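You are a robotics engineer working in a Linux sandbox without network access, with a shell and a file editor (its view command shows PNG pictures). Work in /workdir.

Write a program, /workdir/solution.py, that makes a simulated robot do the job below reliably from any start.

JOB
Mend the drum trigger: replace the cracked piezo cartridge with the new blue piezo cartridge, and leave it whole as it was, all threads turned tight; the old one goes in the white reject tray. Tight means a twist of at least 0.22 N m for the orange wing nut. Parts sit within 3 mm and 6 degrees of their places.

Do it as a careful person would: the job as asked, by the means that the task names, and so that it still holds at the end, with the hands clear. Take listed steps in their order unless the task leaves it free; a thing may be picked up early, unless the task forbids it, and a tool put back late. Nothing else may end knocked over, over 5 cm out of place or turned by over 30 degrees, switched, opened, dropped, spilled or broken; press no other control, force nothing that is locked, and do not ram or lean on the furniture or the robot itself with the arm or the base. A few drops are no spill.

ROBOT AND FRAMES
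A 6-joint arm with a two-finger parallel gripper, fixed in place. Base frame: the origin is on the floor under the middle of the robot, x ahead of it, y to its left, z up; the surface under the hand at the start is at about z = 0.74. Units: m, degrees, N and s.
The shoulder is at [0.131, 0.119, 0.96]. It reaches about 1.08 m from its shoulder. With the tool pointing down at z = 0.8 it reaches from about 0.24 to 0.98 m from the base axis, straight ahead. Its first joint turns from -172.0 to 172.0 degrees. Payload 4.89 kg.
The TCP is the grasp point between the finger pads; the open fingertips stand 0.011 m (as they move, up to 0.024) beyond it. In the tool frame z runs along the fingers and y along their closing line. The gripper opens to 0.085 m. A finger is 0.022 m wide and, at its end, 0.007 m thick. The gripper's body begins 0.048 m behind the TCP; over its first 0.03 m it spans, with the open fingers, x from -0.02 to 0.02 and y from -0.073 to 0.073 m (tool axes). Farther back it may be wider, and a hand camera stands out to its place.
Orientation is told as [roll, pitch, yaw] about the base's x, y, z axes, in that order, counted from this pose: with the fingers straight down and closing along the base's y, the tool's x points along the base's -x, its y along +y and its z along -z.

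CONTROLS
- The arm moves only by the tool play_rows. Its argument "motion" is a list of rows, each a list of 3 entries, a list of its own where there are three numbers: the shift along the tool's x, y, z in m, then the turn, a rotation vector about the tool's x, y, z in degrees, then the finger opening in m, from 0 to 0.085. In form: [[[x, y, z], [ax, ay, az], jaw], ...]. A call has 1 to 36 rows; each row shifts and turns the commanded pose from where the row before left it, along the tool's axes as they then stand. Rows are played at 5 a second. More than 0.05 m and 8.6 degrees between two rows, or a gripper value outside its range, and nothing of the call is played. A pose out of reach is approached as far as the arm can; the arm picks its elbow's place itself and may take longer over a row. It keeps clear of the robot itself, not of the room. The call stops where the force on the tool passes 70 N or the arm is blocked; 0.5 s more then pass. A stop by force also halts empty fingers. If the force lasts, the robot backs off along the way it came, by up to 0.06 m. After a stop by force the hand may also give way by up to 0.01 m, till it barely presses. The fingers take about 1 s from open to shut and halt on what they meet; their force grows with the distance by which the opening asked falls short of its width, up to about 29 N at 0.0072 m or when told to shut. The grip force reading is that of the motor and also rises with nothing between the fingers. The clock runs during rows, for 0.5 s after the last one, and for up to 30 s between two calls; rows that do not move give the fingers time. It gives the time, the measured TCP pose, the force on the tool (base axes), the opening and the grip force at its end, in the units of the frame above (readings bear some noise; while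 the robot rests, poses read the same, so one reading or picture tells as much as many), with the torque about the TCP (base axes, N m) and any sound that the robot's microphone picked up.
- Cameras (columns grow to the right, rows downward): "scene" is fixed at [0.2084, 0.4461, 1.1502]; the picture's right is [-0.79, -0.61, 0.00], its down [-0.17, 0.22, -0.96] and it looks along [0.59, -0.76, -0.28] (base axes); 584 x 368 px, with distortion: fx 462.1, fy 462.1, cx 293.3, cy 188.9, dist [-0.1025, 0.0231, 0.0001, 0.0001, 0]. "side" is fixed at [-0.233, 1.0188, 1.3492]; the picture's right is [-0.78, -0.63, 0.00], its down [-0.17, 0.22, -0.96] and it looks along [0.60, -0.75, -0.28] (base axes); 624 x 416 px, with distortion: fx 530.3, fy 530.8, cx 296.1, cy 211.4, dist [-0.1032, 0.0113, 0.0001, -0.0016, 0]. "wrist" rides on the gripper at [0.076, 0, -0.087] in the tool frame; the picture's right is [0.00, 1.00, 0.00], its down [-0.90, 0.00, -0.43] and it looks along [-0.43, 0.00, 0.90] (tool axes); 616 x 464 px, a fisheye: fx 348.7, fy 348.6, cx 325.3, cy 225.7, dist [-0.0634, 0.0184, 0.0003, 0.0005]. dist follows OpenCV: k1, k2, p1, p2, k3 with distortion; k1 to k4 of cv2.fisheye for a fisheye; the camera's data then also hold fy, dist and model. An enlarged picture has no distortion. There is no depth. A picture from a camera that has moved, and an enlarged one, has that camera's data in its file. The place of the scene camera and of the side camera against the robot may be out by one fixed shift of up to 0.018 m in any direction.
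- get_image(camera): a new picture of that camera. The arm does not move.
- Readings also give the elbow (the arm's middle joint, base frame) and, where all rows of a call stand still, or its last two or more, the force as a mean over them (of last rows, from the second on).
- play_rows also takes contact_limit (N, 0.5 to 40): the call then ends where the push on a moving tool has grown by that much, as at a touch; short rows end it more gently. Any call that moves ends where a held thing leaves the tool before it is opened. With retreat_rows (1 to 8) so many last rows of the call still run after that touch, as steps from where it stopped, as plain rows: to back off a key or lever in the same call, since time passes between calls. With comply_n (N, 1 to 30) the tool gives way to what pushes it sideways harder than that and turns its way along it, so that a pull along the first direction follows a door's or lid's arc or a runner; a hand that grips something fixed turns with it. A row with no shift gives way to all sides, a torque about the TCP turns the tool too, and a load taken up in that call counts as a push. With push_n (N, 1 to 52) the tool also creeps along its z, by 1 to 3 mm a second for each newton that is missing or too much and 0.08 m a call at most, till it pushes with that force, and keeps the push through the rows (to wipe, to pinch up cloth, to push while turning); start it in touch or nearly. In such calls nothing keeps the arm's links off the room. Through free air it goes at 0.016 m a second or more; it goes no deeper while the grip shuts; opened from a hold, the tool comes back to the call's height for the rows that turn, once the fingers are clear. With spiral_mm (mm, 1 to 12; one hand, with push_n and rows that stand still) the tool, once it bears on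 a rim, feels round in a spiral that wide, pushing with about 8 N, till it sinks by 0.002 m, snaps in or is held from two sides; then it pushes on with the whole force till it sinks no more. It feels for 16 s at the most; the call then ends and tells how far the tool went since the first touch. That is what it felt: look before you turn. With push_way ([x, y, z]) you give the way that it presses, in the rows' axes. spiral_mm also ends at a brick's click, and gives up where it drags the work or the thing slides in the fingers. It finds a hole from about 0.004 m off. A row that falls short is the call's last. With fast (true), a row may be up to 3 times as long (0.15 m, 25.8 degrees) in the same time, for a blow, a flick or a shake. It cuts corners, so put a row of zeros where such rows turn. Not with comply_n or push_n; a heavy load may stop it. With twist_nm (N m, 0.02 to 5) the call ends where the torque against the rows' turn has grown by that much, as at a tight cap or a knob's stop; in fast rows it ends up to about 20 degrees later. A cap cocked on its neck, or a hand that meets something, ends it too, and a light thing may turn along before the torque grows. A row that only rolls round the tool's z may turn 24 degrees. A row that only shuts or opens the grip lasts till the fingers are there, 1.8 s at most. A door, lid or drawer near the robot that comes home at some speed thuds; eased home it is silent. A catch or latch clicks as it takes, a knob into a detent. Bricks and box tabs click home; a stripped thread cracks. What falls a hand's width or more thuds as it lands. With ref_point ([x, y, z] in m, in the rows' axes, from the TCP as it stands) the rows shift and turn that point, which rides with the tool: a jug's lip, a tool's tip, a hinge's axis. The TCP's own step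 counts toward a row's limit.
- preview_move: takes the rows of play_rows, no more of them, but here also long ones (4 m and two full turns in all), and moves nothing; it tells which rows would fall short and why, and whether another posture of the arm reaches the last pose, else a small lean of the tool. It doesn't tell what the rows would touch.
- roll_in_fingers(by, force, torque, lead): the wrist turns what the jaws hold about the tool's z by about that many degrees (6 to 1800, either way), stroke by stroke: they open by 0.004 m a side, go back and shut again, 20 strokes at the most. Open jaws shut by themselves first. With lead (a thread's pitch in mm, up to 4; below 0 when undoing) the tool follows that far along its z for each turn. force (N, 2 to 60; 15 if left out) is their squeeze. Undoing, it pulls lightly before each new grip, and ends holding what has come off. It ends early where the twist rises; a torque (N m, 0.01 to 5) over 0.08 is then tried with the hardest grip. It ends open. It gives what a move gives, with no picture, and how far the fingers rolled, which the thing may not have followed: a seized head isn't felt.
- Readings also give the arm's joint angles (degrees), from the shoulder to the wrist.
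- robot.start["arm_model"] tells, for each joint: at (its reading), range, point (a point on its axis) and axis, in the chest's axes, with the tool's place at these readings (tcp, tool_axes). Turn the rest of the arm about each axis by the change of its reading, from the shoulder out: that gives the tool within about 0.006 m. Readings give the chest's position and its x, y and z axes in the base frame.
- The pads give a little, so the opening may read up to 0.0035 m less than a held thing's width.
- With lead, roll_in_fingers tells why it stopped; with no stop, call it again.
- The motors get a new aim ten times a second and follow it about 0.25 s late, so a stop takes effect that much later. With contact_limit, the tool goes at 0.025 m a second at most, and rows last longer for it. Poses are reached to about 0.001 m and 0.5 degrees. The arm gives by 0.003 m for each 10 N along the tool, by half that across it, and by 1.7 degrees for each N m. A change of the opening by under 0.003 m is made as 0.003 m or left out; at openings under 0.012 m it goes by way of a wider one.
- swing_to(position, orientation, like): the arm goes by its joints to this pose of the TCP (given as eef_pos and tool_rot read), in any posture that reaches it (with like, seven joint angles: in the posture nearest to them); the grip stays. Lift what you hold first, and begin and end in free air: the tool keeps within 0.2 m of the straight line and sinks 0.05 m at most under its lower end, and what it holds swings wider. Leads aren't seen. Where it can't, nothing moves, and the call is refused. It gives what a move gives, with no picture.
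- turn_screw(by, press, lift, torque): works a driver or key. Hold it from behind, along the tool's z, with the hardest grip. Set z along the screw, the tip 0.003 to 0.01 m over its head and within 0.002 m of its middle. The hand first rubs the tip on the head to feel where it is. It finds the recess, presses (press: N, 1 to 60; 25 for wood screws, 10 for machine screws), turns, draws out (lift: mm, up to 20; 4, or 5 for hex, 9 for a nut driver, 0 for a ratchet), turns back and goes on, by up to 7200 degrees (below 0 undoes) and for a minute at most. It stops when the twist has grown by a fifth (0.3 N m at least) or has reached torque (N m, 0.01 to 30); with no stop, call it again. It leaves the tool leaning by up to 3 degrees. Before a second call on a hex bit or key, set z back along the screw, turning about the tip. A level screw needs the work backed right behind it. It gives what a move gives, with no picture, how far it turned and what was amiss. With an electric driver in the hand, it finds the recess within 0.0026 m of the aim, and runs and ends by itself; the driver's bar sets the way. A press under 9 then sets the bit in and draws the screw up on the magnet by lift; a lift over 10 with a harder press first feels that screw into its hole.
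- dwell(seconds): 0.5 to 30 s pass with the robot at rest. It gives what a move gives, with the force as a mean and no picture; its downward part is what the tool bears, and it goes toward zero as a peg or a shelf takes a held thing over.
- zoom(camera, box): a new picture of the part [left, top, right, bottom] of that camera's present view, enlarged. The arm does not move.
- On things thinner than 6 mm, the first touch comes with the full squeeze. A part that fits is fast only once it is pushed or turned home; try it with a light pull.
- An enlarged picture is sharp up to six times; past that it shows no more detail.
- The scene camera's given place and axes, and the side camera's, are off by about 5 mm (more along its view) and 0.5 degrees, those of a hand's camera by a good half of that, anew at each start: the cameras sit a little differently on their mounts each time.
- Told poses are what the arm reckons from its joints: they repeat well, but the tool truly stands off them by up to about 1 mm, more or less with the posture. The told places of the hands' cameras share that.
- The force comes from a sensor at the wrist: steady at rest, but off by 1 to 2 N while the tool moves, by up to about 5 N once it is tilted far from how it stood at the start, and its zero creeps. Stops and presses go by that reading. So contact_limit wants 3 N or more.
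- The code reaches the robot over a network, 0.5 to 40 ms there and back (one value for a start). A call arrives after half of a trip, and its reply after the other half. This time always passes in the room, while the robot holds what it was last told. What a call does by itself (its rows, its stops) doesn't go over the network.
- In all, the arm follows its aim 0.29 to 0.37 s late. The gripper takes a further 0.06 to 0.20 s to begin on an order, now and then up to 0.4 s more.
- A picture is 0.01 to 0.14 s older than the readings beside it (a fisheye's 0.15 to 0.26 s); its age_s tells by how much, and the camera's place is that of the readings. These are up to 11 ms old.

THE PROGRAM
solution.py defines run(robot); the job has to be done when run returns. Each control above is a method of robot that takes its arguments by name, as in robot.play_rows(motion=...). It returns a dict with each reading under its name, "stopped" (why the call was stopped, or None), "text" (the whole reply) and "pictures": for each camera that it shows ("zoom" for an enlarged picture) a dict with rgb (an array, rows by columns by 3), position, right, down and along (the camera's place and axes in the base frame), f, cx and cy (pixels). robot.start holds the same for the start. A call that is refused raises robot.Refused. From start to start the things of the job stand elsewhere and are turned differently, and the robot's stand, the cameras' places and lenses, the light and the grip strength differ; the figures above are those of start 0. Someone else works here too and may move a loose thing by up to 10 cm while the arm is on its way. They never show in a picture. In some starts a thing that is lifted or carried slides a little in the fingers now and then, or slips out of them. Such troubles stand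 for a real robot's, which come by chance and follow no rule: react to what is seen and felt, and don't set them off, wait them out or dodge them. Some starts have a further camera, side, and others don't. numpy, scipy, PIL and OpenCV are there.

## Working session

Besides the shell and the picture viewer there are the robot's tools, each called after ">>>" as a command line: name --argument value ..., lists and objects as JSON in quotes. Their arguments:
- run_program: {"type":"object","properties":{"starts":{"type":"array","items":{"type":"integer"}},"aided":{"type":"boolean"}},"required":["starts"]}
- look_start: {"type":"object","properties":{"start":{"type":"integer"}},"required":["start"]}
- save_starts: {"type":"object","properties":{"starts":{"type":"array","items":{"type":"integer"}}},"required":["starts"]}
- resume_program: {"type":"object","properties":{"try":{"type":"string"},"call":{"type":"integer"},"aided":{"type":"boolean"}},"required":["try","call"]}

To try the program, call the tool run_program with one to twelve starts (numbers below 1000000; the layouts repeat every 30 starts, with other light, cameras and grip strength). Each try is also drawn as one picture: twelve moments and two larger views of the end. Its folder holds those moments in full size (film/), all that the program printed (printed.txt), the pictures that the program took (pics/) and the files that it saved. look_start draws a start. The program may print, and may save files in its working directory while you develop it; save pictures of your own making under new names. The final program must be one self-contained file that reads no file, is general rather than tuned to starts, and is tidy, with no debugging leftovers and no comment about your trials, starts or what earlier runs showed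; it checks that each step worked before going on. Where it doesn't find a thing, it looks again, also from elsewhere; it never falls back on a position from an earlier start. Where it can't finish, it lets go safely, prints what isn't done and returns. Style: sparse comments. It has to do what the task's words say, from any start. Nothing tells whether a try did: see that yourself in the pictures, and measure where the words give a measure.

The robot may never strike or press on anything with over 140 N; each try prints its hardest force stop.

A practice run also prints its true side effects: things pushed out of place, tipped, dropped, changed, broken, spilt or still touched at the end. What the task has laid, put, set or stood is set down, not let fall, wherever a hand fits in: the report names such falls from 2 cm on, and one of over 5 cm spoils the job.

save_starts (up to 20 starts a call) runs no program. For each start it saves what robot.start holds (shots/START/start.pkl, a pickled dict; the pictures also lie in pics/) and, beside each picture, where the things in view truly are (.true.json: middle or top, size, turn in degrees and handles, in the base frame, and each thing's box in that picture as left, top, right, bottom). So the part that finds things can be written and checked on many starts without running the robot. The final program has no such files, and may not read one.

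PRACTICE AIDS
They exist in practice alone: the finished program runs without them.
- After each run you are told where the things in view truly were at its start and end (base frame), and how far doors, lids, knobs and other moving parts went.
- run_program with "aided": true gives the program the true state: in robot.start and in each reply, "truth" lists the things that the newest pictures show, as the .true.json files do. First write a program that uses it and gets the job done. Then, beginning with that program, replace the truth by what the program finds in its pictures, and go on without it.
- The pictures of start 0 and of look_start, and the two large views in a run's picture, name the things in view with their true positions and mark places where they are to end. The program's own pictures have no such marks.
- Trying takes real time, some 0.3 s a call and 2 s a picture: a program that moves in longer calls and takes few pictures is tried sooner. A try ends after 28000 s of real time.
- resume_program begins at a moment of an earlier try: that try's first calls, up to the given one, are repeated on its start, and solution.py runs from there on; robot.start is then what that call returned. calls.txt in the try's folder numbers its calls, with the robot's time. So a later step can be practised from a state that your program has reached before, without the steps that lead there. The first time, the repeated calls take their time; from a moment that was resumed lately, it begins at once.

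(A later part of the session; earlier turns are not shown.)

```bash
cd /workdir && cat src/f_bench.py src/g_finder.py
```

```text
# ---------------------------------------------------------------- the bench and the things on it

BOARD_THICKNESS = 9 * MM
BOARD_COLOUR = np.array([0.653, 1.0, 1.03])
THREAD_START = 6 * MM
APPROACH = 45 * MM


class Thing:
    """Something that has to be found. A part also has a seat on the trigger's base, and a depth
    to which the fingertips may pass its middle."""

    def __init__(self, name, shape, colours, seat=None, depth=0.0):
        self.name, self.shape, self.colours = name, shape, colours
        self.seat = seat and pose(np.array(seat) * MM)
        self.depth = depth * MM
        self.pose = self.last_pose = None
        self.tight = False

    @property
    def place(self):
        return apply(self.pose, self.shape.middle)

    @property
    def round(self):
        return self.shape in (CARTRIDGE, CAP)

    @property
    def long(self):
        return self.shape in (PLATE, PAD)

    @property
    def gripped_shape(self):
        return SQUEEZED_PAD if self.shape is PAD else self.shape

    def lose(self):
        if self.pose is not None:
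            self.last_pose, self.pose, self.tight = self.pose, None, False


class Relief:
    """Map of how high things stand on the bench, each grown sideways by a margin.

    The ground well behind the board counts as taken."""

    CELL = 2 * MM

    def __init__(self, bench, margin, without=()):
        self.origin = bench.board[:2, 3] - [0.4, 0.6]
        self.cells = np.stack(np.mgrid[:400, :600], -1) * self.CELL + self.origin
        self.on_board = (np.abs((self.cells - bench.board[:2, 3]) @ bench.board[:2, :2]) < bench.half).all(axis=2)
        self.top = np.where(self.on_board, bench.z, bench.z - BOARD_THICKNESS).astype(np.float32)
        unseen = self.cells[..., 0] - self.cells[self.on_board][:, 0].max() - 0.07
        self.top += np.clip(2 * unseen, 0, 0.28)
        for shape, frame in bench.placed(*without):
            for corners, planes in zip(shape.pieces, shape.planes):
                self.add(apply(frame, corners), planes @ inverse(frame))
        size = 2 * round(margin / self.CELL) + 1
        self.top = cv2.dilate(self.top, cv2.getStructuringElement(cv2.MORPH_ELLIPSE, (size, size)))

    def index(self, points):
        cells = np.round((points[..., :2] - self.origin) / self.CELL).astype(int)
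        return tuple(np.moveaxis(np.clip(cells, 0, np.subtract(self.top.shape, 1)), -1, 0))

    def add(self, corners, planes):
        window = tuple(slice(index.min(), index.max() + 1) for index in self.index(corners))
        slope = np.where(np.abs(planes[:, 2]) < 1e-6, 1e-6, planes[:, 2])
        heights = -(self.cells[window] @ planes[:, :2].T + planes[:, 3]) / slope
        top, bottom = heights[..., slope > 0].min(axis=2), heights[..., slope < 0].max(axis=2)
        self.top[window] = np.maximum(self.top[window], np.where(top >= bottom, top, 0))

    def overlap(self, frame, points):
        """How far the points have to be raised to clear everything."""
        points = apply(frame, points)
        return (self.top[self.index(points)] - points[:, 2]).max()

    def hand_overlap(self, tool, points):
        return max(self.overlap(tool, points), self.overlap(np.eye(4), joint_points(tool)))

    def room(self):
        """For each cell, the distance to the nearest thing or edge of the board."""
        free = self.on_board & (self.top < self.top[self.on_board].min() + 1 * MM)
        return cv2.distanceTransform(free.view(np.uint8), cv2.DIST_L2, 5) * self.CELL


class Bench:
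    def __init__(self):
        self.board, self.half = pose(UP * (TABLE_GUESS + BOARD_THICKNESS)), None
        self.base = Thing("trigger base", BASE, ["red"])
        self.tray = Thing("reject tray", TRAY, ["grey"])
        self.old = Thing("cracked cartridge", CARTRIDGE, ["grey", "orange", "yellow"], (0, 0, 22.5), 2.7)
        self.new = Thing("new cartridge", CARTRIDGE, ["blue"], (0, 0, 22.5), 2.7)
        self.cap = Thing("cushion cap", CAP, ["yellow"], (0, 0, 35), 5.5)
        self.plate = Thing("strike plate", PLATE, ["grey"], (0, 0, 49), 2.6)
        self.pad = Thing("rubber pad", PAD, ["grey"], (0, 0, 60), 5.3)
        self.nuts = [Thing("first wing nut", NUT, ["orange"], (72, 0, 76), 7.3),
                     Thing("second wing nut", NUT, ["orange"], (-72, 0, 76), 7.3)]
        self.stack = [self.new, self.cap, self.plate, self.pad, *self.nuts]
        self.parts = [self.old, *self.stack]
        self.things = [self.base, self.tray, *self.parts]

    @property
    def z(self):
        return self.board[2, 3]

    def known(self, *without):
        return [thing for thing in self.things if thing.pose is not None and thing not in without]

    def placed(self, *without):
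        return [(thing.shape, thing.pose) for thing in self.known(*without)]

    def seated(self, part):
        if part.seat is None or part.pose is None or self.base.pose is None:
            return False
        off = inverse(self.base.pose @ part.seat) @ part.pose
        if part.shape is NUT:
            return length(off[:2, 3]) < 8 * MM and -2.5 * MM < off[2, 3] < 11 * MM and tilt_of(off) < 9
        aligned = part.round or abs(wrap(heading(off[:3, 0]), 180)) < 3
        return length(off[:2, 3]) < 2.7 * MM and abs(off[2, 3]) < 2.5 * MM and tilt_of(off) < 5 and aligned

    def match_studs(self):
        """The nuts are alike, so each belongs to the stud that it is on."""
        first, second = self.nuts
        before = sum(map(self.seated, self.nuts))
        first.seat, second.seat = second.seat, first.seat
        if sum(map(self.seated, self.nuts)) <= before:
            first.seat, second.seat = second.seat, first.seat

    def over(self, part, other, margin):
        """Whether the part's middle lies within the other's outline, grown by margin."""
        if part.pose is None or other.pose is None:
            return False
        return (np.abs(apply(inverse(other.pose), part.place)[:2]) < other.shape.size[:2] / 2 + margin).all()

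    def in_the_way(self, part):
        """Whether a part lies on the trigger elsewhere than in its seat."""
        if part.pose is None or self.seated(part):
            return False
        points = apply(inverse(self.base.pose) @ part.pose, part.shape.body)
        return (np.abs(points[:, :2]) < BASE.size[:2] / 2 - 1.5 * MM).all(axis=1).any()

    def discarded(self):
        return self.over(self.old, self.tray, -10 * MM) and self.old.place[2] < self.tray.pose[2, 3] + 12 * MM

    def move_base(self, frame):
        for part in [part for part in self.parts if self.seated(part)]:
            part.pose = frame @ inverse(self.base.pose) @ part.pose
        self.base.pose = frame

    def votes(self, view, thing):
        """For each pixel, from -1 to 1, how much it speaks for being part of the thing."""
        mine = np.any([view.colours[colour] for colour in thing.colours], axis=0)
        foreign = view.colours["teal"] | view.colours["red"] | view.colours["blue"]
        votes = np.select([mine, foreign], [1, -1], -0.3).astype(np.float32)
        drab = "grey" in thing.colours
        weak = view.colours["grey"] if drab else mine
        for other in self.known(thing):
            pieces = other.shape.wires[1:] if other is self.base else other.shape.wires
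            covered = view.cover(pieces, other.pose)
            votes[covered & ~mine] = -0.3
            if other is self.tray and drab:
                self.vote_by_contrast(view, votes, covered & weak)
            elif drab or other.shape in (CARTRIDGE, thing.shape):
                votes[covered & mine] = 0.25
        if thing is self.base:
            votes[~mine & ~view.colours["teal"]] = 0
        if drab:
            outline = np.vstack([np.linspace([-1, side], [1, side], 30) for side in (-1, 1)]) * (self.half - 3 * MM)
            self.vote_by_contrast(view, votes, ~view.cover([np.c_[outline, np.zeros(60)]], self.board) & mine)
        votes[view.blind] = 0
        return votes

    @staticmethod
    def vote_by_contrast(view, votes, region):
        """On a grey ground, a grey thing shows only by being lighter or darker."""
        region = region & ~view.blind
        if region.any():
            light = view.rgb.sum(axis=2)[region] + 20
            votes[region] = np.where(np.abs(np.log(light / np.median(light))) > 0.35, 0.4, -0.02)

    def purity(self, view, thing):
        """The share of the thing's outline that shows its colour, as far as the view can tell."""
        votes = self.votes(view, thing)[view.cover(thing.shape.wires, thing.pose)]
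        return (votes.clip(0).sum() + 20) / (np.abs(votes).sum() + 20)

    @staticmethod
    def vacated(view, thing):
        """Whether the bare board shows where the thing is believed to lie."""
        inside = view.cover(thing.shape.wires, thing.pose) & ~view.blind
        return (view.colours["teal"] & inside).sum() > 0.6 * inside.sum() + 20

    def plan_view(self, view, image, z, middle, half, cell):
        """The image as seen from straight above at height z, and the place of each of its cells."""
        axes = [np.arange(-extent, extent, cell) + centre for centre, extent in zip(middle, half)]
        points = np.stack(np.meshgrid(*axes, [z], indexing="ij"), -1)[:, :, 0]
        return sample(image.astype(np.float32), view.project(points)) * view.frames(points), points

    def sightings(self, view, thing, least):
        """Places where the view shows a patch that could be the thing, the likeliest first."""
        half = np.abs(self.board[:2, :2]) @ self.half + 0.11
        votes, points = self.plan_view(view, self.votes(view, thing), self.z + 8 * MM, self.board[:2, 3], half, 2 * MM)
        patches = cv2.morphologyEx((votes > least).view(np.uint8), cv2.MORPH_OPEN, np.ones((3, 3), np.uint8))
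        count, labels, stats, _ = cv2.connectedComponentsWithStats(patches)
        found = []
        for label in range(1, count):
            share = stats[label, cv2.CC_STAT_AREA] * (2 * MM) ** 2 / thing.shape.size[:2].prod()
            if 0.08 < share < 4:
                place = points[labels == label].mean(axis=0)
                away = 0 if thing.last_pose is None else length(place - thing.last_pose[:3, 3])
                found.append((abs(np.log(share / 0.8)) + away / 0.1, place))
        return [place for _, place in sorted(found, key=lambda item: item[0])]


# ---------------------------------------------------------------- choosing grasps and resting places

Grasp = namedtuple("Grasp", "tool width opening square")


def closing_lines(part):
    """Directions along which the jaws can take the part, each with a cost."""
    x, y, z = part.pose[:3, :3].T
    if part.round:
        lines = [np.cross(z, turn(UP * yaw)[0]) for yaw in range(0, 180, 15)] + [np.cross(z, UP) * 3]
        return [(unit(line), 0) for line in lines if length(line) > 0.5]
    if part.shape is NUT:
        return [(y, 0), (x, 1)] + ([(unit(x * [1, 1, 0]), 0.5)] if 0.1 < abs(x[2]) < 0.45 else [])
    return [(y, 0), (z, 1)]


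def approaches(part):
    """Tool poses with the TCP on the part's middle line: (cost, pose, whether it comes square from above)."""
    up, found = part.pose[:3, 2], []
    offsets = (0, -15, 15, -30, 30, -50, 50) if part.long else (0,)
    for line, cost in [(side * line, cost) for line, cost in closing_lines(part) for side in (1, -1)]:
        if abs(line[2]) > 0.75:
            continue
        plumb = unit(line * line[2] - UP)
        wanted = np.degrees(np.arctan2(np.cross(plumb, -up) @ line, -plumb @ up)) * (abs(line @ up) < 0.7)
        for swing in {np.clip(wanted, -45, 45), *(np.array([30, 15, 0, -15]) * (1 if wanted > 0 else -1))}:
            way = turn(line * swing) @ plumb
            left = np.degrees(np.arccos(np.clip(-way @ up, -1, 1)))
            square = left < 1 and cost == 0
            for offset in offsets:
                tool = pose(apply(part.pose, [offset * MM, 0, 0]), np.column_stack([np.cross(line, way), line, way]))
                awkward = abs(wrist_yaw(tool) - 90) / 900 + max(0, abs(wrist_yaw(tool)) - 100) / 50
                found.append((cost + awkward + 3 * (not square) + left / 40 + 3 * abs(line[2]) + abs(offset) / 30,
                              tool, square))
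    return sorted(found, key=lambda item: item[0])


def deepest_grasp(part, tool, square, relief):
    """The deepest grasp along this approach that clears the other things, with its cost; or None."""
    points = apply(inverse(tool) @ part.pose, part.shape.body)
    between_pads = points[np.abs(points[:, 0]) < 10 * MM]
    width = np.ptp(between_pads[:, 1])
    tool = shifted(tool, tool[:3, 1] * (between_pads[:, 1].min() + width / 2))
    full = part.depth if square else 7 * MM
    for less in np.arange(0, 16) * MM:
        bite = between_pads[between_pads[:, 2] < full - less - 2.5 * MM]
        if not len(bite) or np.ptp(bite[:, 1]) < width - 1 * MM or width > WIDEST - 6 * MM:
            return None
        final = backed(tool, finger_reach(width) - full + less)
        if relief.hand_overlap(final, hand_points(width)) > -1 * MM:
            continue
        for slack, cost in ((20, 0), (12, 0.4), (6, 1)):
            opening = min(width + slack * MM, WIDEST)
            if all(relief.hand_overlap(backed(final, back), hand_points(opening)) < -1 * MM
                   for back in (0, APPROACH / 2, APPROACH)):
                if not gripper_shape(opening).contains(apply(inverse(final) @ part.pose, part.shape.body)).any():
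                    return cost + less / (3 * MM), Grasp(final, width, opening, square)
    return None


def choose_grasp(part, relief, reaches):
    best, least = None, np.inf
    for cost, tool, square in approaches(part):
        if cost >= least:
            break
        found = deepest_grasp(part, tool, square, relief)
        if found and cost + found[0] < least and reaches(found[1].tool):
            best, least = found[1], cost + found[0]
    return best


def righting_leans(offset, yaw):
    """Tool attitudes that set the held part upright, or as near as may be; the best first.

    A part that is held upside down is stood on edge, to be turned on from there."""
    tool = tool_pose((0, 0, 0), yaw)
    up = unit((tool @ offset)[:3, 2] + 0.002 * tool[:3, 0])
    need = length(lean_onto(up))
    need = min(need - 90 if need > 120 else need, 60)
    shares = np.linspace(need, 0, int(need / 7.5) + 2)[:-1]
    return [tool_pose((0, 0, 0), yaw, -unit(lean_onto(up)) * angle) for angle in shares]


def free_spots(bench, part, frame, room, relief):
    """Places on the board with room for the part in this attitude, and what each costs."""
    outline = apply(pose(axes=frame[:3, :3]), part.shape.body[::7])[:, :2]
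    spots = relief.cells[::5, ::5][room[::5, ::5] > 20 * MM]
    gaps = room[relief.index(spots[:, None] + outline)].min(axis=1)
    spots, gaps = spots[gaps > 12 * MM], gaps[gaps > 12 * MM]
    costs = np.linalg.norm(spots - part.place[:2], axis=1) + 12 * (32 * MM - gaps).clip(0)
    beside = (spots - bench.base.pose[:2, 3]) @ bench.base.pose[:2, 0]
    costs += 0.15 * (np.abs(beside) < 0.135) * (not part.long)
    costs += 3 * (spots[:, 0] - bench.base.pose[0, 3]).clip(0)
    return [(costs[i], spots[i]) for i in np.argsort(costs)[:150:3]]


# ---------------------------------------------------------------- moving and looking

CLEARANCE = 12 * MM
RESTING = belief([0.03, 0.03, 5], [3, 3, 0.03])


class Finder:
    """Carries the wrist camera about and keeps the knowledge of the bench up to date."""

    def __init__(self, robot):
        self.robot, self.arm, self.bench = robot, Arm(robot), Bench()
        self.lens = robot.get_image(camera="wrist")["pictures"]["wrist"]
        self.bracket = inverse(self.arm.tool) @ camera_pose(self.lens)
        self.mount, self.tint = np.eye(4), 1.0
        self.held = self.offset = None

    def cloud(self):
        """Points on the hand and on what it holds, in the tool frame."""
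        if self.held:
            return np.vstack([hand_points(self.arm.width), apply(self.offset, self.held.shape.body)])
        return np.vstack([hand_points(self.arm.width), hand_points(self.arm.jaw)])

    def travel(self, goal):
        """Goes to goal, or to just above it, as low as the things under the way allow."""
        step, margin = (15 * MM, 10 * MM) if self.held else (25 * MM, 12 * MM)
        path = [self.arm.aim] + stations(self.arm.aim, goal, step)
        relief, cloud = Relief(self.bench, margin, [self.held]), self.cloud()
        floor = np.array([tool[2, 3] + relief.hand_overlap(tool, cloud) + CLEARANCE for tool in path])
        heights = [max(tool[2, 3], floor[max(i - 1, 0):i + 2].max()) for i, tool in enumerate(path)]
        if heights[0] > path[0][2, 3] + 2 * MM:
            self.arm.go(at_height(path[0], heights[0]), step=4 * MM, contact_limit=6)
        goals = [at_height(tool, z) for tool, z in zip(path[1:], heights[1:])]
        if max(goal[2, 3], floor[-1]) < heights[-1]:
            goals.append(at_height(goal, max(goal[2, 3], floor[-1])))
        self.arm.go(*goals, rest=2)

    def hover(self, place, height, yaw):
        """Brings the hand over a place, or as near to that as it reaches."""
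        goals = (tool_pose(place + UP * height - unit(place * [1, 1, 0]) * back, yaw) for back in np.arange(8) * 0.03)
        goal = next(filter(self.arm.reaches, goals), None)
        if goal is None:
            raise Setback("the place is out of reach")
        self.travel(goal)
        if not self.held:
            self.arm.set_jaw(WIDEST)

    def view(self, picture):
        if self.held:
            self.held.pose = self.arm.tool @ self.offset
        return View(picture, self.mount, self.arm.tool, gripper_shape(self.arm.width), self.tint)

    def glance(self):
        return self.view(self.robot.get_image(camera="wrist")["pictures"]["wrist"])

    def zoom(self, points, margin):
        points = apply(inverse(self.arm.tool @ self.bracket @ self.mount), points)
        pixels, border = to_pixels(self.lens, points), margin * self.lens["f"] / length(points.mean(axis=0))
        size = np.array(self.lens["rgb"].shape[1::-1])
        low = np.clip(pixels.min(axis=0) - border, 0, size - 60)
        high = np.clip(pixels.max(axis=0) + border, low + 60, size)
        return self.view(self.robot.zoom(camera="wrist", box=[int(v) for v in (*low, *high)])["pictures"]["zoom"])

    def lookouts(self):
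        """Places, heights and yaws from which the board is surveyed."""
        middle, along = self.bench.board[:3, 3], np.array([0, 0.18, 0])
        yield middle - [0.03, 0, 0], 0.3, 0
        for side in (1, -1):
            yield middle + side * along, 0.22, -90 * side
            yield middle + side * along - [0.18, 0, 0], 0.2, 0
            yield middle + side * along * 1.3, 0.22, 90 * side

    def find_board(self):
        bench, sweep = self.bench, [(0.55, 0.0), (0.5, 0.3), (0.5, -0.3)]
        for _ in range(9):
            view = self.glance()
            teal, points = bench.plan_view(view, view.colours["teal"], bench.z, (0.7, 0), (0.6, 0.9), 3 * MM)
            teal = cv2.morphologyEx((teal > 0.5).view(np.uint8), cv2.MORPH_OPEN, np.ones((5, 5), np.uint8))
            _, labels, stats, _ = cv2.connectedComponentsWithStats(teal)
            patch = points[labels == 1 + stats[1:, cv2.CC_STAT_AREA].argmax()] if len(stats) > 1 else []
            if len(patch) < 400:
                if not sweep:
                    break
                self.arm.go(tool_pose([*sweep.pop(0), bench.z + 0.33], 0), rest=2)
                continue
            middle, size, angle = cv2.minAreaRect(patch[:, :2].astype(np.float32))
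            bench.board, bench.half = level([*middle, bench.z], angle), np.array(size) / 2 + 1.5 * MM
            shades = sample(view.rgb, view.project(patch[None, ::9]))[0] * self.tint
            shades = shades[shades.max(axis=1) <= max(245, np.percentile(shades.max(axis=1), 10))]
            self.tint = np.median(shades / shades[:, 1:2], axis=0) / BOARD_COLOUR
            place, height, yaw = next(self.lookouts())
            if length(place + UP * height - self.arm.aim[:3, 3]) < 0.03:
                return
            self.arm.go(tool_pose(place + UP * height, yaw), rest=2)
        raise Setback("the repair board is not in sight")

    def views_of(self, place, radius, yaws, margin):
        """Enlarged pictures of a place, one for each yaw of the hand."""
        for yaw in sorted(yaws, reverse=bool(wrist_yaw(self.arm.aim) > 0)):
            self.hover(place, 0.075 + 0.9 * radius, yaw)
            yield self.zoom(place + radius * BALL, margin)

    def inspect(self, thing, place, least=0.5):
        """Looks at a place from three sides; returns whether the thing was found there."""
        for _ in range(2):
            thing.lose()
            views = list(self.views_of(place, thing.shape.radius, (-75, 0, 75), 25 * MM))
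            if not self.recognise(thing, views, place, least):
                return False
            if length((thing.place - place)[:2]) < 30 * MM:
                break
            place = thing.place
        return True

    def recognise(self, thing, views, place, least):
        """Fits the thing to the views, however it lies."""
        bench, shape = self.bench, thing.shape
        maps = [bench.votes(view, thing) for view in views]
        middle = crossing(views, [votes > least for votes in maps], place)
        if middle is None or length(middle - place) > shape.radius + 0.07:
            return False
        outline, others = Outline(shape, views, maps, middle), bench.placed(thing)
        if thing.seat is None:
            middle[2] = bench.z - shape.corners[:, 2].min()
            starts = outline.best_poses([pose(middle, axes) for axes in FLAT], [2, 3, 4])
            fits = [fit_edges(shape, frame, views, others, (frame, RESTING), (4, 3, 2, 1.2, 0.8)) for frame in starts]
        else:
            starts = outline.best_poses([pose(middle, axes) for axes in ATTITUDES], range(6))
            starts += [frame @ OVERTURNED for frame in starts if thing.round]
            starts += [seat for seat in [bench.base.pose @ thing.seat] if length(seat[:3, 3] - middle) < 0.02]
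            fits = [fit_edges(shape, frame, views, others, None, (3, 2, 2, 1.2, 0.8, 0.5)) for frame in starts]
        best = max(fits, key=lambda fit: fit.tally + 300 * outline.score(fit.pose))
        thing.pose = self.steadied(thing, best, views)
        enough = outline.score(best.pose) > 0.25 if thing is bench.base else best.support > 0.45
        if not enough or np.mean([bench.purity(view, thing) for view in views]) < 0.7:
            thing.pose = None
        return thing.pose is not None

    def steadied(self, thing, fit, views):
        """The fitted pose, made exactly level where the thing stands flat."""
        frame = fit.pose
        if thing.long and frame[2, 2] < 0:
            frame = frame @ OVERTURNED
        if thing.last_pose is not None and frame[:3, 0] @ thing.last_pose[:3, 0] < 0:
            frame = frame @ level((0, 0, 0), 180)
        if tilt_of(frame) > (1.5 if thing.long else 4):
            return frame
        frame = level(frame[:3, 3], heading(frame[:3, 0]))
        for ground in (self.bench.z, self.bench.z - BOARD_THICKNESS):
            z = ground - thing.shape.corners[:, 2].min()
            if abs(z - frame[2, 3]) < 2 * MM:
                frame = at_height(frame, z)
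        return fit_edges(thing.shape, frame, views, self.bench.placed(thing), (frame, RESTING), (1.2, 0.8, 0.5)).pose

    def search(self, thing, view=None):
        """Looks for a thing in the given view, and then from all round the board."""
        thing.lose()
        tried, seen = [], []
        for lookout in [None] * (view is not None) + list(self.lookouts()):
            if lookout:
                self.hover(*lookout)
                view = self.glance()
            seen.append(view)
            if self.try_sightings(thing, view, 0.5, tried):
                return True
            if len(seen) == 1 and thing.last_pose is not None and self.inspect(thing, thing.last_pose[:3, 3], 0.2):
                return True
        return any(self.try_sightings(thing, view, 0.3, tried) for view in seen)

    def try_sightings(self, thing, view, least, tried):
        for place in self.bench.sightings(view, thing, least)[:2]:
            if sum(length(place - other) < 0.02 for other in tried) < 2:
                tried.append(place)
                if self.inspect(thing, place, least):
                    return True
        return False

    def confirm(self, thing, gripped=False):
        """Checks from where the hand is that the thing lies as believed, and refines its pose."""
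        shape = thing.gripped_shape if gripped else thing.shape
        view = self.zoom(apply(thing.pose, thing.shape.corners), 7 * MM)
        starts = [thing.pose @ level((0, 0, 0), yaw) for yaw in ((0, -15, 15, -30, 30) if thing.shape is NUT else (0,))]
        fit = max((fit_edges(shape, start, [view], self.bench.placed(thing), (start, RESTING), (3, 2, 1.2, 0.8, 0.5))
                   for start in starts), key=lambda fit: fit.tally)
        if fit.support < 0.4 or length(fit.pose[:3, 3] - thing.pose[:3, 3]) > 4 * MM:
            return False
        if thing is self.bench.base:
            self.bench.move_base(fit.pose)
        thing.pose = fit.pose
        return self.bench.purity(view, thing) > 0.6

    def expect(self, thing):
        if not self.confirm(thing):
            thing.lose()
            raise Setback(f"the {thing.name} is not where it was")

    def feel_board(self):
        """Measures the board's height with the fingertips, on a bare spot."""
        bench, arm, view = self.bench, self.arm, self.glance()
        half = np.abs(bench.board[:2, :2]) @ bench.half + 0.01
        teal, points = bench.plan_view(view, view.colours["teal"], bench.z, bench.board[:2, 3], half, 3 * MM)
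        teal = cv2.morphologyEx((teal > 0.5).view(np.uint8), cv2.MORPH_CLOSE, np.ones((3, 3), np.uint8))
        room = np.minimum(cv2.distanceTransform(teal, cv2.DIST_L2, 5) * 3 * MM, 0.09)
        merit = room - 0.1 * np.linalg.norm(points - bench.board[:3, 3], axis=2)
        spot = tool_pose(points.reshape(-1, 3)[merit.argmax()] + UP * finger_reach(0), 0)
        arm.set_jaw(0)
        arm.go(shifted(spot, UP * 0.15), shifted(spot, UP * 0.035))
        touched = arm.move(shifted(spot, -UP * 0.03), step=3 * MM, contact_limit=3.5)
        bench.board = at_height(bench.board, arm.tool[2, 3] - finger_reach(0)) if touched else bench.board
        arm.go(shifted(spot, UP * 0.15))
        if not touched:
            raise Setback("the board was not felt")

    def find_base(self):
        """Finds the base wherever it stands now; what is seated on it has gone along."""
        bench, base = self.bench, self.bench.base
        before = base.pose
        riders = {part: part.pose for part in bench.parts if bench.seated(part)}
        for part in riders:
            part.pose = None
        found = self.search(base)
        frame, base.pose = base.pose, before
        for part, place in riders.items():
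            part.pose = place
        if not found:
            raise Setback("the trigger is not in sight")
        bench.move_base(frame)

    def check_base(self):
        self.hover(self.bench.base.place, 0.11, 90 if wrist_yaw(self.arm.aim) > 0 else -90)
        if not self.confirm(self.bench.base):
            self.find_base()

    def calibrate(self):
        """Fits the camera's true seat on the hand to views of the whole trigger."""
        bench, base = self.bench, self.bench.base
        views = list(self.views_of(base.place, 0.1, (-120, -40, 40, 120), 8 * MM))
        stack = [(part.shape, part.seat) for part in bench.parts if bench.seated(part)]
        stencils = [view.stencil("red") for view in views]
        fits = [fit_mount([(SLAB, np.eye(4))], base.pose, stencils, pose(8 * MM * way), (14, 10, 7, 5, 3, 2, 1), stack)
                for way in (np.zeros(3), *np.eye(3), *-np.eye(3))]
        frame, mount, _ = max(fits, key=lambda fit: fit[2])
        frame, mount, support = fit_mount([(BASE, np.eye(4)), *stack], frame, views, mount, (2, 2, 1.2, 0.8, 0.8, 0.5, 0.5))
        if support < 0.45:
            raise Setback("the trigger does not look as it should")
        bench.move_base(frame)
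        self.mount = mount
```

```bash
cd /workdir && cat src/h_handler.py src/i_job.py; cat hooks.py chaos.py
```

```text
# ---------------------------------------------------------------- handling parts

PITCH = 1 * MM
SWING_OPENING = 48 * MM
WANTED_TWIST = 0.42
LEAST_TWIST = 0.28
HUB_SLIP = 20


class Handler(Finder):
    """Grips, carries, seats and turns the parts."""

    def close_on(self, part, grasp):
        arm, relative = self.arm, inverse(part.pose) @ grasp.tool
        self.travel(backed(grasp.tool, APPROACH))
        arm.set_jaw(grasp.opening)
        self.expect(part)
        arm.go(backed(part.pose @ relative, APPROACH))
        if arm.move(part.pose @ relative, step=4 * MM, rest=2, contact_limit=5):
            part.lose()
            raise Setback("the fingers met something on their way down")
        self.expect(part)
        if length((part.pose @ relative - arm.tool)[:2, 3]) > 0.5 * MM:
            arm.settle(part.pose @ relative, contact_limit=8)
        arm.set_jaw(0)
        if not -4.5 * MM < arm.width - grasp.width < 4 * MM:
            part.lose()
            raise Setback("the fingers did not close on it")

    def take(self, part):
        """Counts the gripped part as held, and notes how it sits in the fingers."""
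        self.confirm(part, gripped=True)
        self.held, self.offset = part, inverse(self.arm.tool) @ part.pose
        self.arm.load_width = self.arm.width

    def check_grip(self):
        """Measures how far the held part has slid or swung in the fingers."""
        part, tool = self.held, self.arm.tool
        view = self.zoom(apply(tool @ self.offset, part.shape.corners), 9 * MM)
        for swing in (0.05, 6):
            prior = belief([0.1, swing, 0.7], [0.1, 0.3, 3], tool[:3, :3])
            starts = [shifted(part.pose, -UP * slide * MM) for slide in (0, 3, 6, 9)]
            fit = max((fit_edges(part.gripped_shape, start, [view], (), (start, prior)) for start in starts),
                      key=lambda fit: fit.tally)
            if fit.support > 0.55:
                self.offset, part.pose = inverse(tool) @ fit.pose, fit.pose
                return

    def release(self, opening=16 * MM):
        """Opens the fingers and draws them clear."""
        arm = self.arm
        if self.held:
            self.held.pose = arm.tool @ self.offset
        self.held = arm.load_width = None
        if arm.jaw < arm.width - 1 * MM:
            arm.set_jaw(min(arm.width + opening, WIDEST))
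        arm.move(backed(arm.aim, APPROACH), step=5 * MM, rest=2, contact_limit=12)

    def resting_pose(self, tool, spot, relief):
        """The tool's pose with the held part standing over spot; None if the hand is in the way."""
        tool = shifted(tool, [*(spot - (tool @ self.offset)[:2, 3]), 0])
        tool = shifted(tool, UP * relief.overlap(tool @ self.offset, self.held.shape.body))
        gap = max(relief.hand_overlap(tool, hand_points(self.arm.width + wider)) for wider in (0, 16 * MM))
        tool = shifted(tool, UP * max(gap, 0))
        return tool if gap < (6 * MM if length(lean_of(tool)) > 10 else 0.5 * MM) and self.arm.reaches(tool) else None

    def set_down(self, goal):
        part, arm, wanted = self.held, self.arm, goal @ self.offset
        self.travel(goal)
        arm.move(shifted(goal, -UP * 5 * MM), step=3 * MM, contact_limit=4)
        if arm.tool[2, 3] > goal[2, 3] + 10 * MM:
            raise Setback("something lies where it was to be set down")
        self.release()
        part.pose = at_height(part.pose, wanted[2, 3])
        if tilt_of(wanted) > 2 or not self.confirm(part):
            part.lose()

    def put_aside(self):
        """Sets the held part down on a bare spot of the board, as upright as the hand can."""
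        bench, part = self.bench, self.held
        relief = Relief(bench, 2 * MM, [part])
        room, options = relief.room(), []
        part.pose = self.arm.tool @ self.offset
        for quarter in range(4):
            yaw = wrap(heading(bench.base.pose[:3, 0]) + 90 * quarter)
            turning = abs(yaw - wrist_yaw(self.arm.aim)) / 1500 + 0.1 * (quarter % 2) + 0.2 * (abs(yaw) > 110)
            for rank, tool in enumerate(righting_leans(self.offset, yaw)):
                options += [(cost + turning + 0.25 * rank, tool, spot)
                            for cost, spot in free_spots(bench, part, tool @ self.offset, room, relief)]
        for _, tool, spot in sorted(options, key=lambda option: option[0]):
            goal = self.resting_pose(tool, spot, relief)
            if goal is not None:
                return self.set_down(goal)
        raise Setback("there is no room to set it down")

    def seating_pose(self, part):
        """The tool's pose with the held part in its seat."""
        bench = self.bench
        seat = bench.base.pose @ part.seat
        if part is bench.cap:
            seat[:2, 3] = (seat[:2, 3] + bench.new.pose[:2, 3]) / 2
        if part.shape is NUT:
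            seat = shifted(seat, UP * THREAD_START)
        if not part.long:
            yaw = heading(seat[:3, 0]) % 180 - 180 * (wrist_yaw(self.arm.aim) < 0)
            seat = level(seat[:3, 3], yaw + heading((tool_pose((0, 0, 0), 0) @ self.offset)[:3, 0]))
        return seat @ inverse(self.offset)

    def expect_base(self):
        if not self.confirm(self.bench.base):
            raise Setback("the trigger is not where it was")

    def seat(self, part):
        """Lowers the held part into its seat, feeling for it where it catches."""
        arm, base = self.arm, self.bench.base
        if part.long:
            across = base.pose[:3, 1] * np.sign(-base.pose[0, 1])
            self.travel(shifted(self.seating_pose(part), 0.07 * across + 0.035 * UP))
            self.expect_base()
        for _ in range(3):
            self.travel(self.seating_pose(part))
            if not part.long:
                self.expect_base()
            self.check_grip()
            goal = self.seating_pose(part)
            entry = Relief(self.bench, 2 * MM, [part]).overlap(goal @ self.offset, part.shape.body)
            arm.settle(shifted(goal, UP * (entry + 3 * MM)), contact_limit=5)
            arm.move(at_height(arm.aim, goal[2, 3] - 3 * MM), step=2.5 * MM, contact_limit=4)
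            home = goal[2, 3] + (2 * MM if part.round else 4 * MM)
            if arm.tool[2, 3] > home:
                arm.play([(arm.aim, 0)] * 3, push_n=6, spiral_mm=3)
            if arm.tool[2, 3] < home:
                self.release()
                part.pose = level(apply(goal, self.offset[:3, 3]), heading(part.pose[:3, 0]))
                return
        raise Setback("it does not go into its seat")

    def regrip(self, nut, sense):
        """Grips the nut's hub where the wrist has most room to turn on; returns the degrees that it has."""
        arm, middle = self.arm, middle_yaw(nut.place)
        start = middle - sense * 70 + wrap(heading(nut.pose[:3, 0]) - middle + sense * 70, 180)
        arm.set_jaw(SWING_OPENING)
        place = nut.place + UP * (finger_reach(NUT.size[1]) - nut.depth)
        arm.go(tool_pose(place, wrist_yaw(arm.aim)))
        arm.roll(start - wrist_yaw(arm.aim))
        arm.set_jaw(0)
        if not 11 * MM < arm.width < 24 * MM:
            nut.lose()
            raise Setback("the fingers did not close on its hub")
        return min(180, WRIST_RANGE - sense * (start - middle))

    def turn_nut(self, nut, degrees, **options):
        """Turns the gripped nut and follows its thread; returns why it stopped early, or None."""
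        arm, seat = self.arm, (self.bench.base.pose @ nut.seat)[2, 3]
        before = wrist_yaw(arm.tool)
        rise = np.clip(nut.place[2] + degrees / 360 * PITCH, seat, seat + THREAD_START + PITCH) - nut.place[2]
        stop = arm.roll(degrees, rise, **options)
        turned = wrist_yaw(arm.tool) - before
        nut.pose = level(nut.pose[:3, 3] + UP * rise * turned / degrees, heading(nut.pose[:3, 0]) + turned)
        return stop

    def turn_off(self, nut):
        """Undoes the gripped nut until a light pull lifts it."""
        nut.tight = False
        seat = (self.bench.base.pose @ nut.seat)[2, 3]
        least = max(2, 2 * (seat + THREAD_START + PITCH - nut.place[2]) / PITCH)
        for stroke in range(1, 30):
            self.turn_nut(nut, self.regrip(nut, 1))
            if stroke > least - 0.5:
                self.confirm(nut)
                offset = inverse(self.arm.tool) @ nut.pose
                if not self.arm.move(shifted(self.arm.aim, UP * 4 * MM), step=2 * MM, contact_limit=3):
                    self.held, self.offset, self.arm.load_width = nut, offset, self.arm.width
                    return
        raise Setback("it does not come off its stud")

    def turn_home(self, nut):
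        """Runs the gripped nut down its thread and tightens it; returns the twist that it holds.

        Once the nut bears, it is turned in short steps, and the twist is read while the wrist holds it."""
        arm, seat = self.arm, (self.bench.base.pose @ nut.seat)[2, 3]
        arm.set_jaw(SWING_OPENING)
        zero, twists, bearing = arm.twist(), [0.0], False
        for stroke in range(20):
            room = self.regrip(nut, -1)
            end = wrist_yaw(arm.aim) - room
            if stroke < 2 and nut.place[2] > seat + THREAD_START / 2:
                arm.go(shifted(arm.aim, -UP * 1 * MM))
            if not bearing:
                pace = 22.6 if nut.place[2] > seat + 1.5 * PITCH else 12
                bearing = bool(self.turn_nut(nut, -room, pace=pace, twist_nm=0.22))
            while bearing and wrist_yaw(arm.aim) - end > 6:
                self.turn_nut(nut, -np.clip((WANTED_TWIST - twists[-1]) * 100, 6, 14), pace=5)
                twists.append(arm.twist() - zero)
                stalled = len(twists) > 3 and LEAST_TWIST < twists[-1] < twists[-4] + 0.03
                if twists[-1] > WANTED_TWIST or stalled or len(twists) > 24:
                    return max(twists)
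                if len(twists) > 5 and max(twists[-5:]) < 0.08:
                    twists, bearing = [0.0], False
            if bearing:
                nut.pose = nut.pose @ level((0, 0, 0), HUB_SLIP)
        return max(twists)


# ---------------------------------------------------------------- the job

class Repair(Handler):
    """Works toward the mended trigger from whatever state the bench is in."""

    def get_bearings(self):
        bench = self.bench
        self.find_board()
        self.feel_board()
        self.find_base()
        for part in bench.parts:
            if part is not bench.new:
                part.pose = bench.base.pose @ part.seat
        self.calibrate()
        self.hover(*next(self.lookouts()))
        self.find_board()

    def take_stock(self):
        """Checks the loose things from above, finds what has gone astray, and checks the trigger from close by."""
        bench = self.bench
        self.hover(*next(self.lookouts()))
        view = self.glance()
        if bench.vacated(view, bench.base):
            self.find_base()
        for thing in bench.known(bench.base):
            if not bench.seated(thing) and bench.vacated(view, thing):
                thing.lose()
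        for thing in bench.things:
            if thing.pose is None:
                self.search(thing, view)
        self.check_base()
        bench.match_studs()
        for top in [part for part in bench.parts if bench.seated(part) and part.shape is not NUT][-1:]:
            if not self.confirm(top) and not self.inspect(top, top.place, 0.2):
                raise Setback(f"the {top.name} is not where it was")

    def next_step(self):
        bench = self.bench
        astray = [part for part in bench.parts if bench.in_the_way(part)]
        if astray:
            return self.remove, max(astray, key=lambda part: part.place[2])
        missing = [part for part in bench.stack if not bench.seated(part)]
        if missing and missing[0].shape is not NUT:
            covering = [part for part in bench.stack[bench.stack.index(missing[0]):] if bench.seated(part)]
            if covering:
                return self.remove, covering[-1]
        if bench.old.pose is not None and not bench.discarded():
            if bench.tray.pose is not None or bench.seated(bench.old):
                return self.remove, bench.old
        for part in bench.stack:
            if part in missing:
                return self.install, part
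            if part.shape is NUT and not part.tight:
                return self.tighten, part
        return None if bench.discarded() else (self.remove, bench.old)

    def grip(self, part):
        """Closes the fingers on the part and returns the grasp; or makes room for that and returns None."""
        if part.pose is None:
            raise Setback("it is not in sight")
        grasp = choose_grasp(part, Relief(self.bench, 2 * MM, [part]), self.arm.reaches)
        if grasp:
            self.close_on(part, grasp)
        else:
            self.make_room(part)
        return grasp

    def make_room(self, part):
        bench = self.bench
        for other in sorted(bench.known(part, bench.base, bench.tray), key=lambda other: length(other.place - part.place)):
            pile = [other]
            if bench.seated(other):
                pile = [above for above in bench.parts[bench.parts.index(other):] if bench.seated(above)]
            if part not in pile and choose_grasp(part, Relief(bench, 2 * MM, [part, *pile]), self.arm.reaches):
                self.busy.append(part)
                if pile[-1] not in self.busy:
                    return self.remove(pile[-1])
        raise Setback("the fingers find no room round it")

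    def remove(self, part):
        """Takes a part to the tray if it is the cracked one, or else to a bare spot of the board."""
        bench = self.bench
        on_stud = part.shape is NUT and bench.seated(part)
        if not self.grip(part):
            return
        if on_stud:
            self.turn_off(part)
        else:
            self.take(part)
        if part is bench.old and bench.tray.pose is not None:
            self.discard()
        else:
            self.put_aside()

    def discard(self):
        bench, tray = self.bench, self.bench.tray
        for _ in range(3):
            relief = Relief(bench, 2 * MM, [self.held])
            yaws = sorted(wrap(heading(tray.pose[:3, 0]) + np.arange(4) * 90),
                          key=lambda yaw: abs(yaw - wrist_yaw(self.arm.aim)))
            goals = (self.resting_pose(tool_pose((0, 0, 0), yaw), tray.place[:2], relief) for yaw in yaws)
            goal = next((goal for goal in goals if goal is not None), None)
            if goal is None:
                raise Setback("the hand cannot get into the tray")
            self.travel(shifted(goal, UP * 0.04))
            if self.confirm(tray):
                return self.set_down(goal)
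            if not self.search(tray, self.glance()):
                break
        raise Setback("the tray is not where it was")

    def install(self, part):
        grasp = self.grip(part)
        if not grasp:
            return
        self.take(part)
        if not grasp.square:
            return self.put_aside()
        self.seat(part)
        self.expect(part)

    def tighten(self, nut):
        bench = self.bench
        if not self.grip(nut):
            return
        twist = self.turn_home(nut)
        self.release()
        self.check_base()
        if not self.inspect(nut, nut.place) or not bench.seated(nut):
            raise Setback("it has left its stud")
        if twist < LEAST_TWIST or nut.place[2] > (bench.base.pose @ nut.seat)[2, 3] + 2 * MM:
            self.remove(nut)
            raise Setback("it did not run down its thread")
        nut.tight = True

    def free_hand(self, trouble):
        """After a setback, sets down whatever is held and draws the fingers clear."""
        arm, part = self.arm, self.held
        try:
            if part and not isinstance(trouble, (Slipped, Blocked)):
                return self.put_aside()
        except (Setback, self.robot.Refused) as further:
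            print("It could not be parked -", further)
        arm.load_width = None
        if self.held:
            arm.play([(arm.aim, 0)] * 5)
        if self.held and arm.width > 3 * MM:
            arm.move(at_height(arm.aim, self.bench.z), step=3 * MM, contact_limit=4)
        self.release()
        if part:
            part.lose()

    def attempt(self, step, *parts):
        self.busy = []
        try:
            step(*parts)
            return True
        except (Setback, self.robot.Refused) as trouble:
            print("Setback in", step.__name__, *(part.name for part in parts), "-", trouble)
            self.free_hand(trouble)
            return False

    def undone(self):
        bench = self.bench
        left = [f"the {part.name} is not in its seat" for part in bench.stack if not bench.seated(part)]
        left += [f"the {nut.name} is not tight" for nut in bench.nuts if bench.seated(nut) and not nut.tight]
        return left + ["the cracked cartridge is not in the tray"] * (not bench.discarded())

    def work(self):
        if not any(self.attempt(self.get_bearings) for _ in range(3)):
            return
        tries = Counter()
        while tries.total() < 60 and max(tries.values(), default=0) < 9:
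            if not self.attempt(self.take_stock):
                tries["stock"] += 1
                continue
            step = self.next_step()
            if step is None:
                return
            tries[step] += 1
            self.attempt(*step)


def run(robot):
    repair = Repair(robot)
    repair.work()
    left = repair.undone()
    print("Not done: " + "; ".join(left) if left else "The trigger is mended and the cracked cartridge is in the tray.")


# ===== development hooks (not part of the final program)
import pickle, time, traceback
LOG = open('log.txt', 'w'); T0 = time.time(); JOB = []; DEPTH = [0]; NSAVE = [0]; TRUTH = {}
def log(*a): print('%5.0f|%4.0f' % (JOB[0].arm.state['time'] if JOB else 0, time.time() - T0), ' ' * DEPTH[0], *a, file=LOG, flush=True)
def ps(f): return 'None' if f is None else '[%.1f %.1f %.1f] t%.1f y%.1f' % (*f[:3, 3] * 1000, tilt_of(f), heading(f[:3, 0]))
def short(a):
    if isinstance(a, Thing): return a.name.split()[0] if a.shape in (NUT, CARTRIDGE) else a.name.split()[-1]
    if isinstance(a, Grasp): return 'grasp(yaw%.0f lean%.0f w%.1f o%.0f sq%d)' % (wrist_yaw(a.tool), length(lean_of(a.tool)), a.width * 1e3, a.opening * 1e3, a.square)
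    if isinstance(a, np.ndarray): return ps(a) if a.shape == (4, 4) else str((a * 1000).round().astype(int))
    if isinstance(a, (float, np.floating)): return '%.2f' % a
    return '' if isinstance(a, View) else str(a)
FITS = []; VIEWS = []
_fit = fit_edges
def fit_edges(*a, **k):
    r = _fit(*a, **k); FITS.append(r); return r
_pur = Bench.purity; PUR = []
def purity(s, v, t):
    r = _pur(s, v, t); PUR.append(round(float(r), 2)); return r
Bench.purity = purity
_view = Finder.view
def view(s, p):
    v = _view(s, p); VIEWS.append((p, v.tool, s.arm.width)); return v
Finder.view = view
def trace(cls, name, enter=False, save=False):
    f = getattr(cls, name)
    def g(s, *a, **k):
        if enter: log(name, *map(short, a))
        DEPTH[0] += 1; n, m, v = len(FITS), len(PUR), len(VIEWS); before = [t.pose for t in s.bench.things]
        try: r = f(s, *a, **k)
        except Exception as e:
            DEPTH[0] -= 1; log('!!', name, repr(e)[:150])
            if name != 'calibrate': raise
            r = e; DEPTH[0] += 1
        DEPTH[0] -= 1; x = []
        if save:
            NSAVE[0] += 1; x += ['#%d' % NSAVE[0]]
            pickle.dump(dict(name=name, args=[s.bench.things.index(q) if isinstance(q, Thing) else q for q in a], before=before, after=[t.pose for t in s.bench.things], board=s.bench.board, half=s.bench.half, mount=s.mount, tint=s.tint, result=bool(r), time=s.arm.state['time'],
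                views=[({**p, 'rgb': cv2.imencode('.jpg', p['rgb'], [1, 97])[1]}, t, w) for p, t, w in VIEWS[v:]]), open('v%03d.pkl' % NSAVE[0], 'wb'))
            if len(FITS) > n: x += ['sup %.2f' % max(FITS[n:], key=lambda q: q.tally).support]
            x += PUR[m:]
            t = a[0] if a and isinstance(a[0], Thing) else s.held
            if t: x += [ps(t.pose)]
        if name in ('take', 'check_grip'): x += ['offset', ps(s.offset)]
        if name == 'calibrate': x += [ps(s.bench.base.pose), (difference(s.mount, np.eye(4)) * np.r_[[57.3] * 3, [1e3] * 3]).round(2)]
        if name in ('find_board', 'feel_board'): x += [ps(s.bench.board), s.bench.half.round(3), np.round(s.tint, 2)]
        if not enter or r is not None: log('>', name, *map(short, a), '=', short(r) if r is not None else '', *x)
        if DEPTH[0] == 0: del VIEWS[:], FITS[:]
        if isinstance(r, Exception): raise r
        return r
    g.__name__ = name; setattr(cls, name, g)
for n in ('confirm', 'inspect', 'check_grip', 'calibrate'): trace(Repair, n, save=True)
for n in ('find_board', 'feel_board', 'take'): trace(Repair, n)
for n in ('search', 'remove', 'install', 'tighten', 'close_on', 'set_down', 'seat', 'turn_off', 'turn_home', 'make_room', 'free_hand', 'take_stock'): trace(Repair, n, enter=True)
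_play = Arm.play
CAP_TIME = 2600
def play(s, w, **k):
    if s.state['time'] > CAP_TIME or time.time() - T0 > 3600: print('DEV CAP'); raise SystemExit
    try: r = _play(s, w, **k)
    finally:
        st = s.state
        if st['stopped'] or 'push_n' in k or 'out of reach' in st['text']:
            ex = [l[:170] for l in st['text'].split('\n') if l != st['stopped'] and l.split(':')[0] not in ('mean force','time','eef_pos','tool_rot','force','wrist_torque','width','grip_force','joint angles','elbow','chest position','chest axes',"joints allow a turn about the tool's z of")]
            log('  stop', k, (st['stopped'] or '')[:40], 'at', np.round(np.multiply(st['eef_pos'], 1e3), 1), st['tool_rot'][2], 'goal', (w[-1][0][:3, 3] * 1e3).round(1), 'F', st['force'], 'Tz', st['wrist_torque'][2], 'w', st['width'], *ex)
    return r
Arm.play = play
_tw = Arm.twist
def twist(s):
    r = _tw(s); log('  twist %.2f yaw %.0f z %.1f w %.1f' % (r, s.state['tool_rot'][2], s.state['eef_pos'][2] * 1e3, s.width * 1e3)); return r
Arm.twist = twist
_init = Finder.__init__
def init(s, robot):
    _init(s, robot); JOB.append(s)
Finder.__init__ = init
_bear = Repair.get_bearings
def get_bearings(s):
    if s.robot.start['time'] < 1: return _bear(s)
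    import glob, os
    S = os.getcwd().split('_start')[-1].split('_')[0]; best = None
    for p in sorted(glob.glob('/workdir/runs/%s_start%s/v*.pkl' % (open('/workdir/resume.txt').read().strip(), S))):
        d = pickle.load(open(p, 'rb'))
        if d['time'] <= s.robot.start['time'] + .05: best = d
    b = s.bench; b.board, b.half, s.mount, s.tint = best['board'], best['half'], best['mount'], best['tint']
    for t, p in zip(b.things, best['after']): t.pose = p
    log('resumed from', best['time'])
Repair.get_bearings = get_bearings
_run = run
def run(robot):
    try: _run(robot)
    except SystemExit: pass
    except Exception: log(traceback.format_exc()); print('CRASH', traceback.format_exc()[-120:])
    for t in JOB[0].bench.things: log('END', short(t), ps(t.pose), t.tight)


# ===== dev only: staged drops in starts 1020..1999, to practise recovery
import os, random
START = int(os.getcwd().split('_start')[-1].split('_')[0]); RNG = random.Random(START); DROPS = Counter(); IN_TRAVEL = [0]
_travel = Finder.travel
def travel(s, goal):
    IN_TRAVEL[0] = 1
    try: _travel(s, goal)
    finally: IN_TRAVEL[0] = 0
Finder.travel = travel
_play2 = Arm.play
def play2(s, w, **k):
    h = JOB[0].held if JOB else None
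    if 1020 <= START < 2000 and IN_TRAVEL[0] and h and len(w) > 4 and DROPS[h] < 2 and DROPS.total() < 7 and RNG.random() < (0.05 if k else 0.33):
        DROPS[h] += 1; i = RNG.randrange(0, len(w) - 2)
        log('STAGED DROP', short(h), 'row', i, 'of', len(w), ps(w[i][0]))
        lw, s.load_width = s.load_width, None
        _play2(s, w[:i] + [(t, min(lw + .008, WIDEST)) for t, _ in w[i:i + 3]]); s.jaw = 0
        raise Slipped('staged')
    return _play2(s, w, **k)
Arm.play = play2
```

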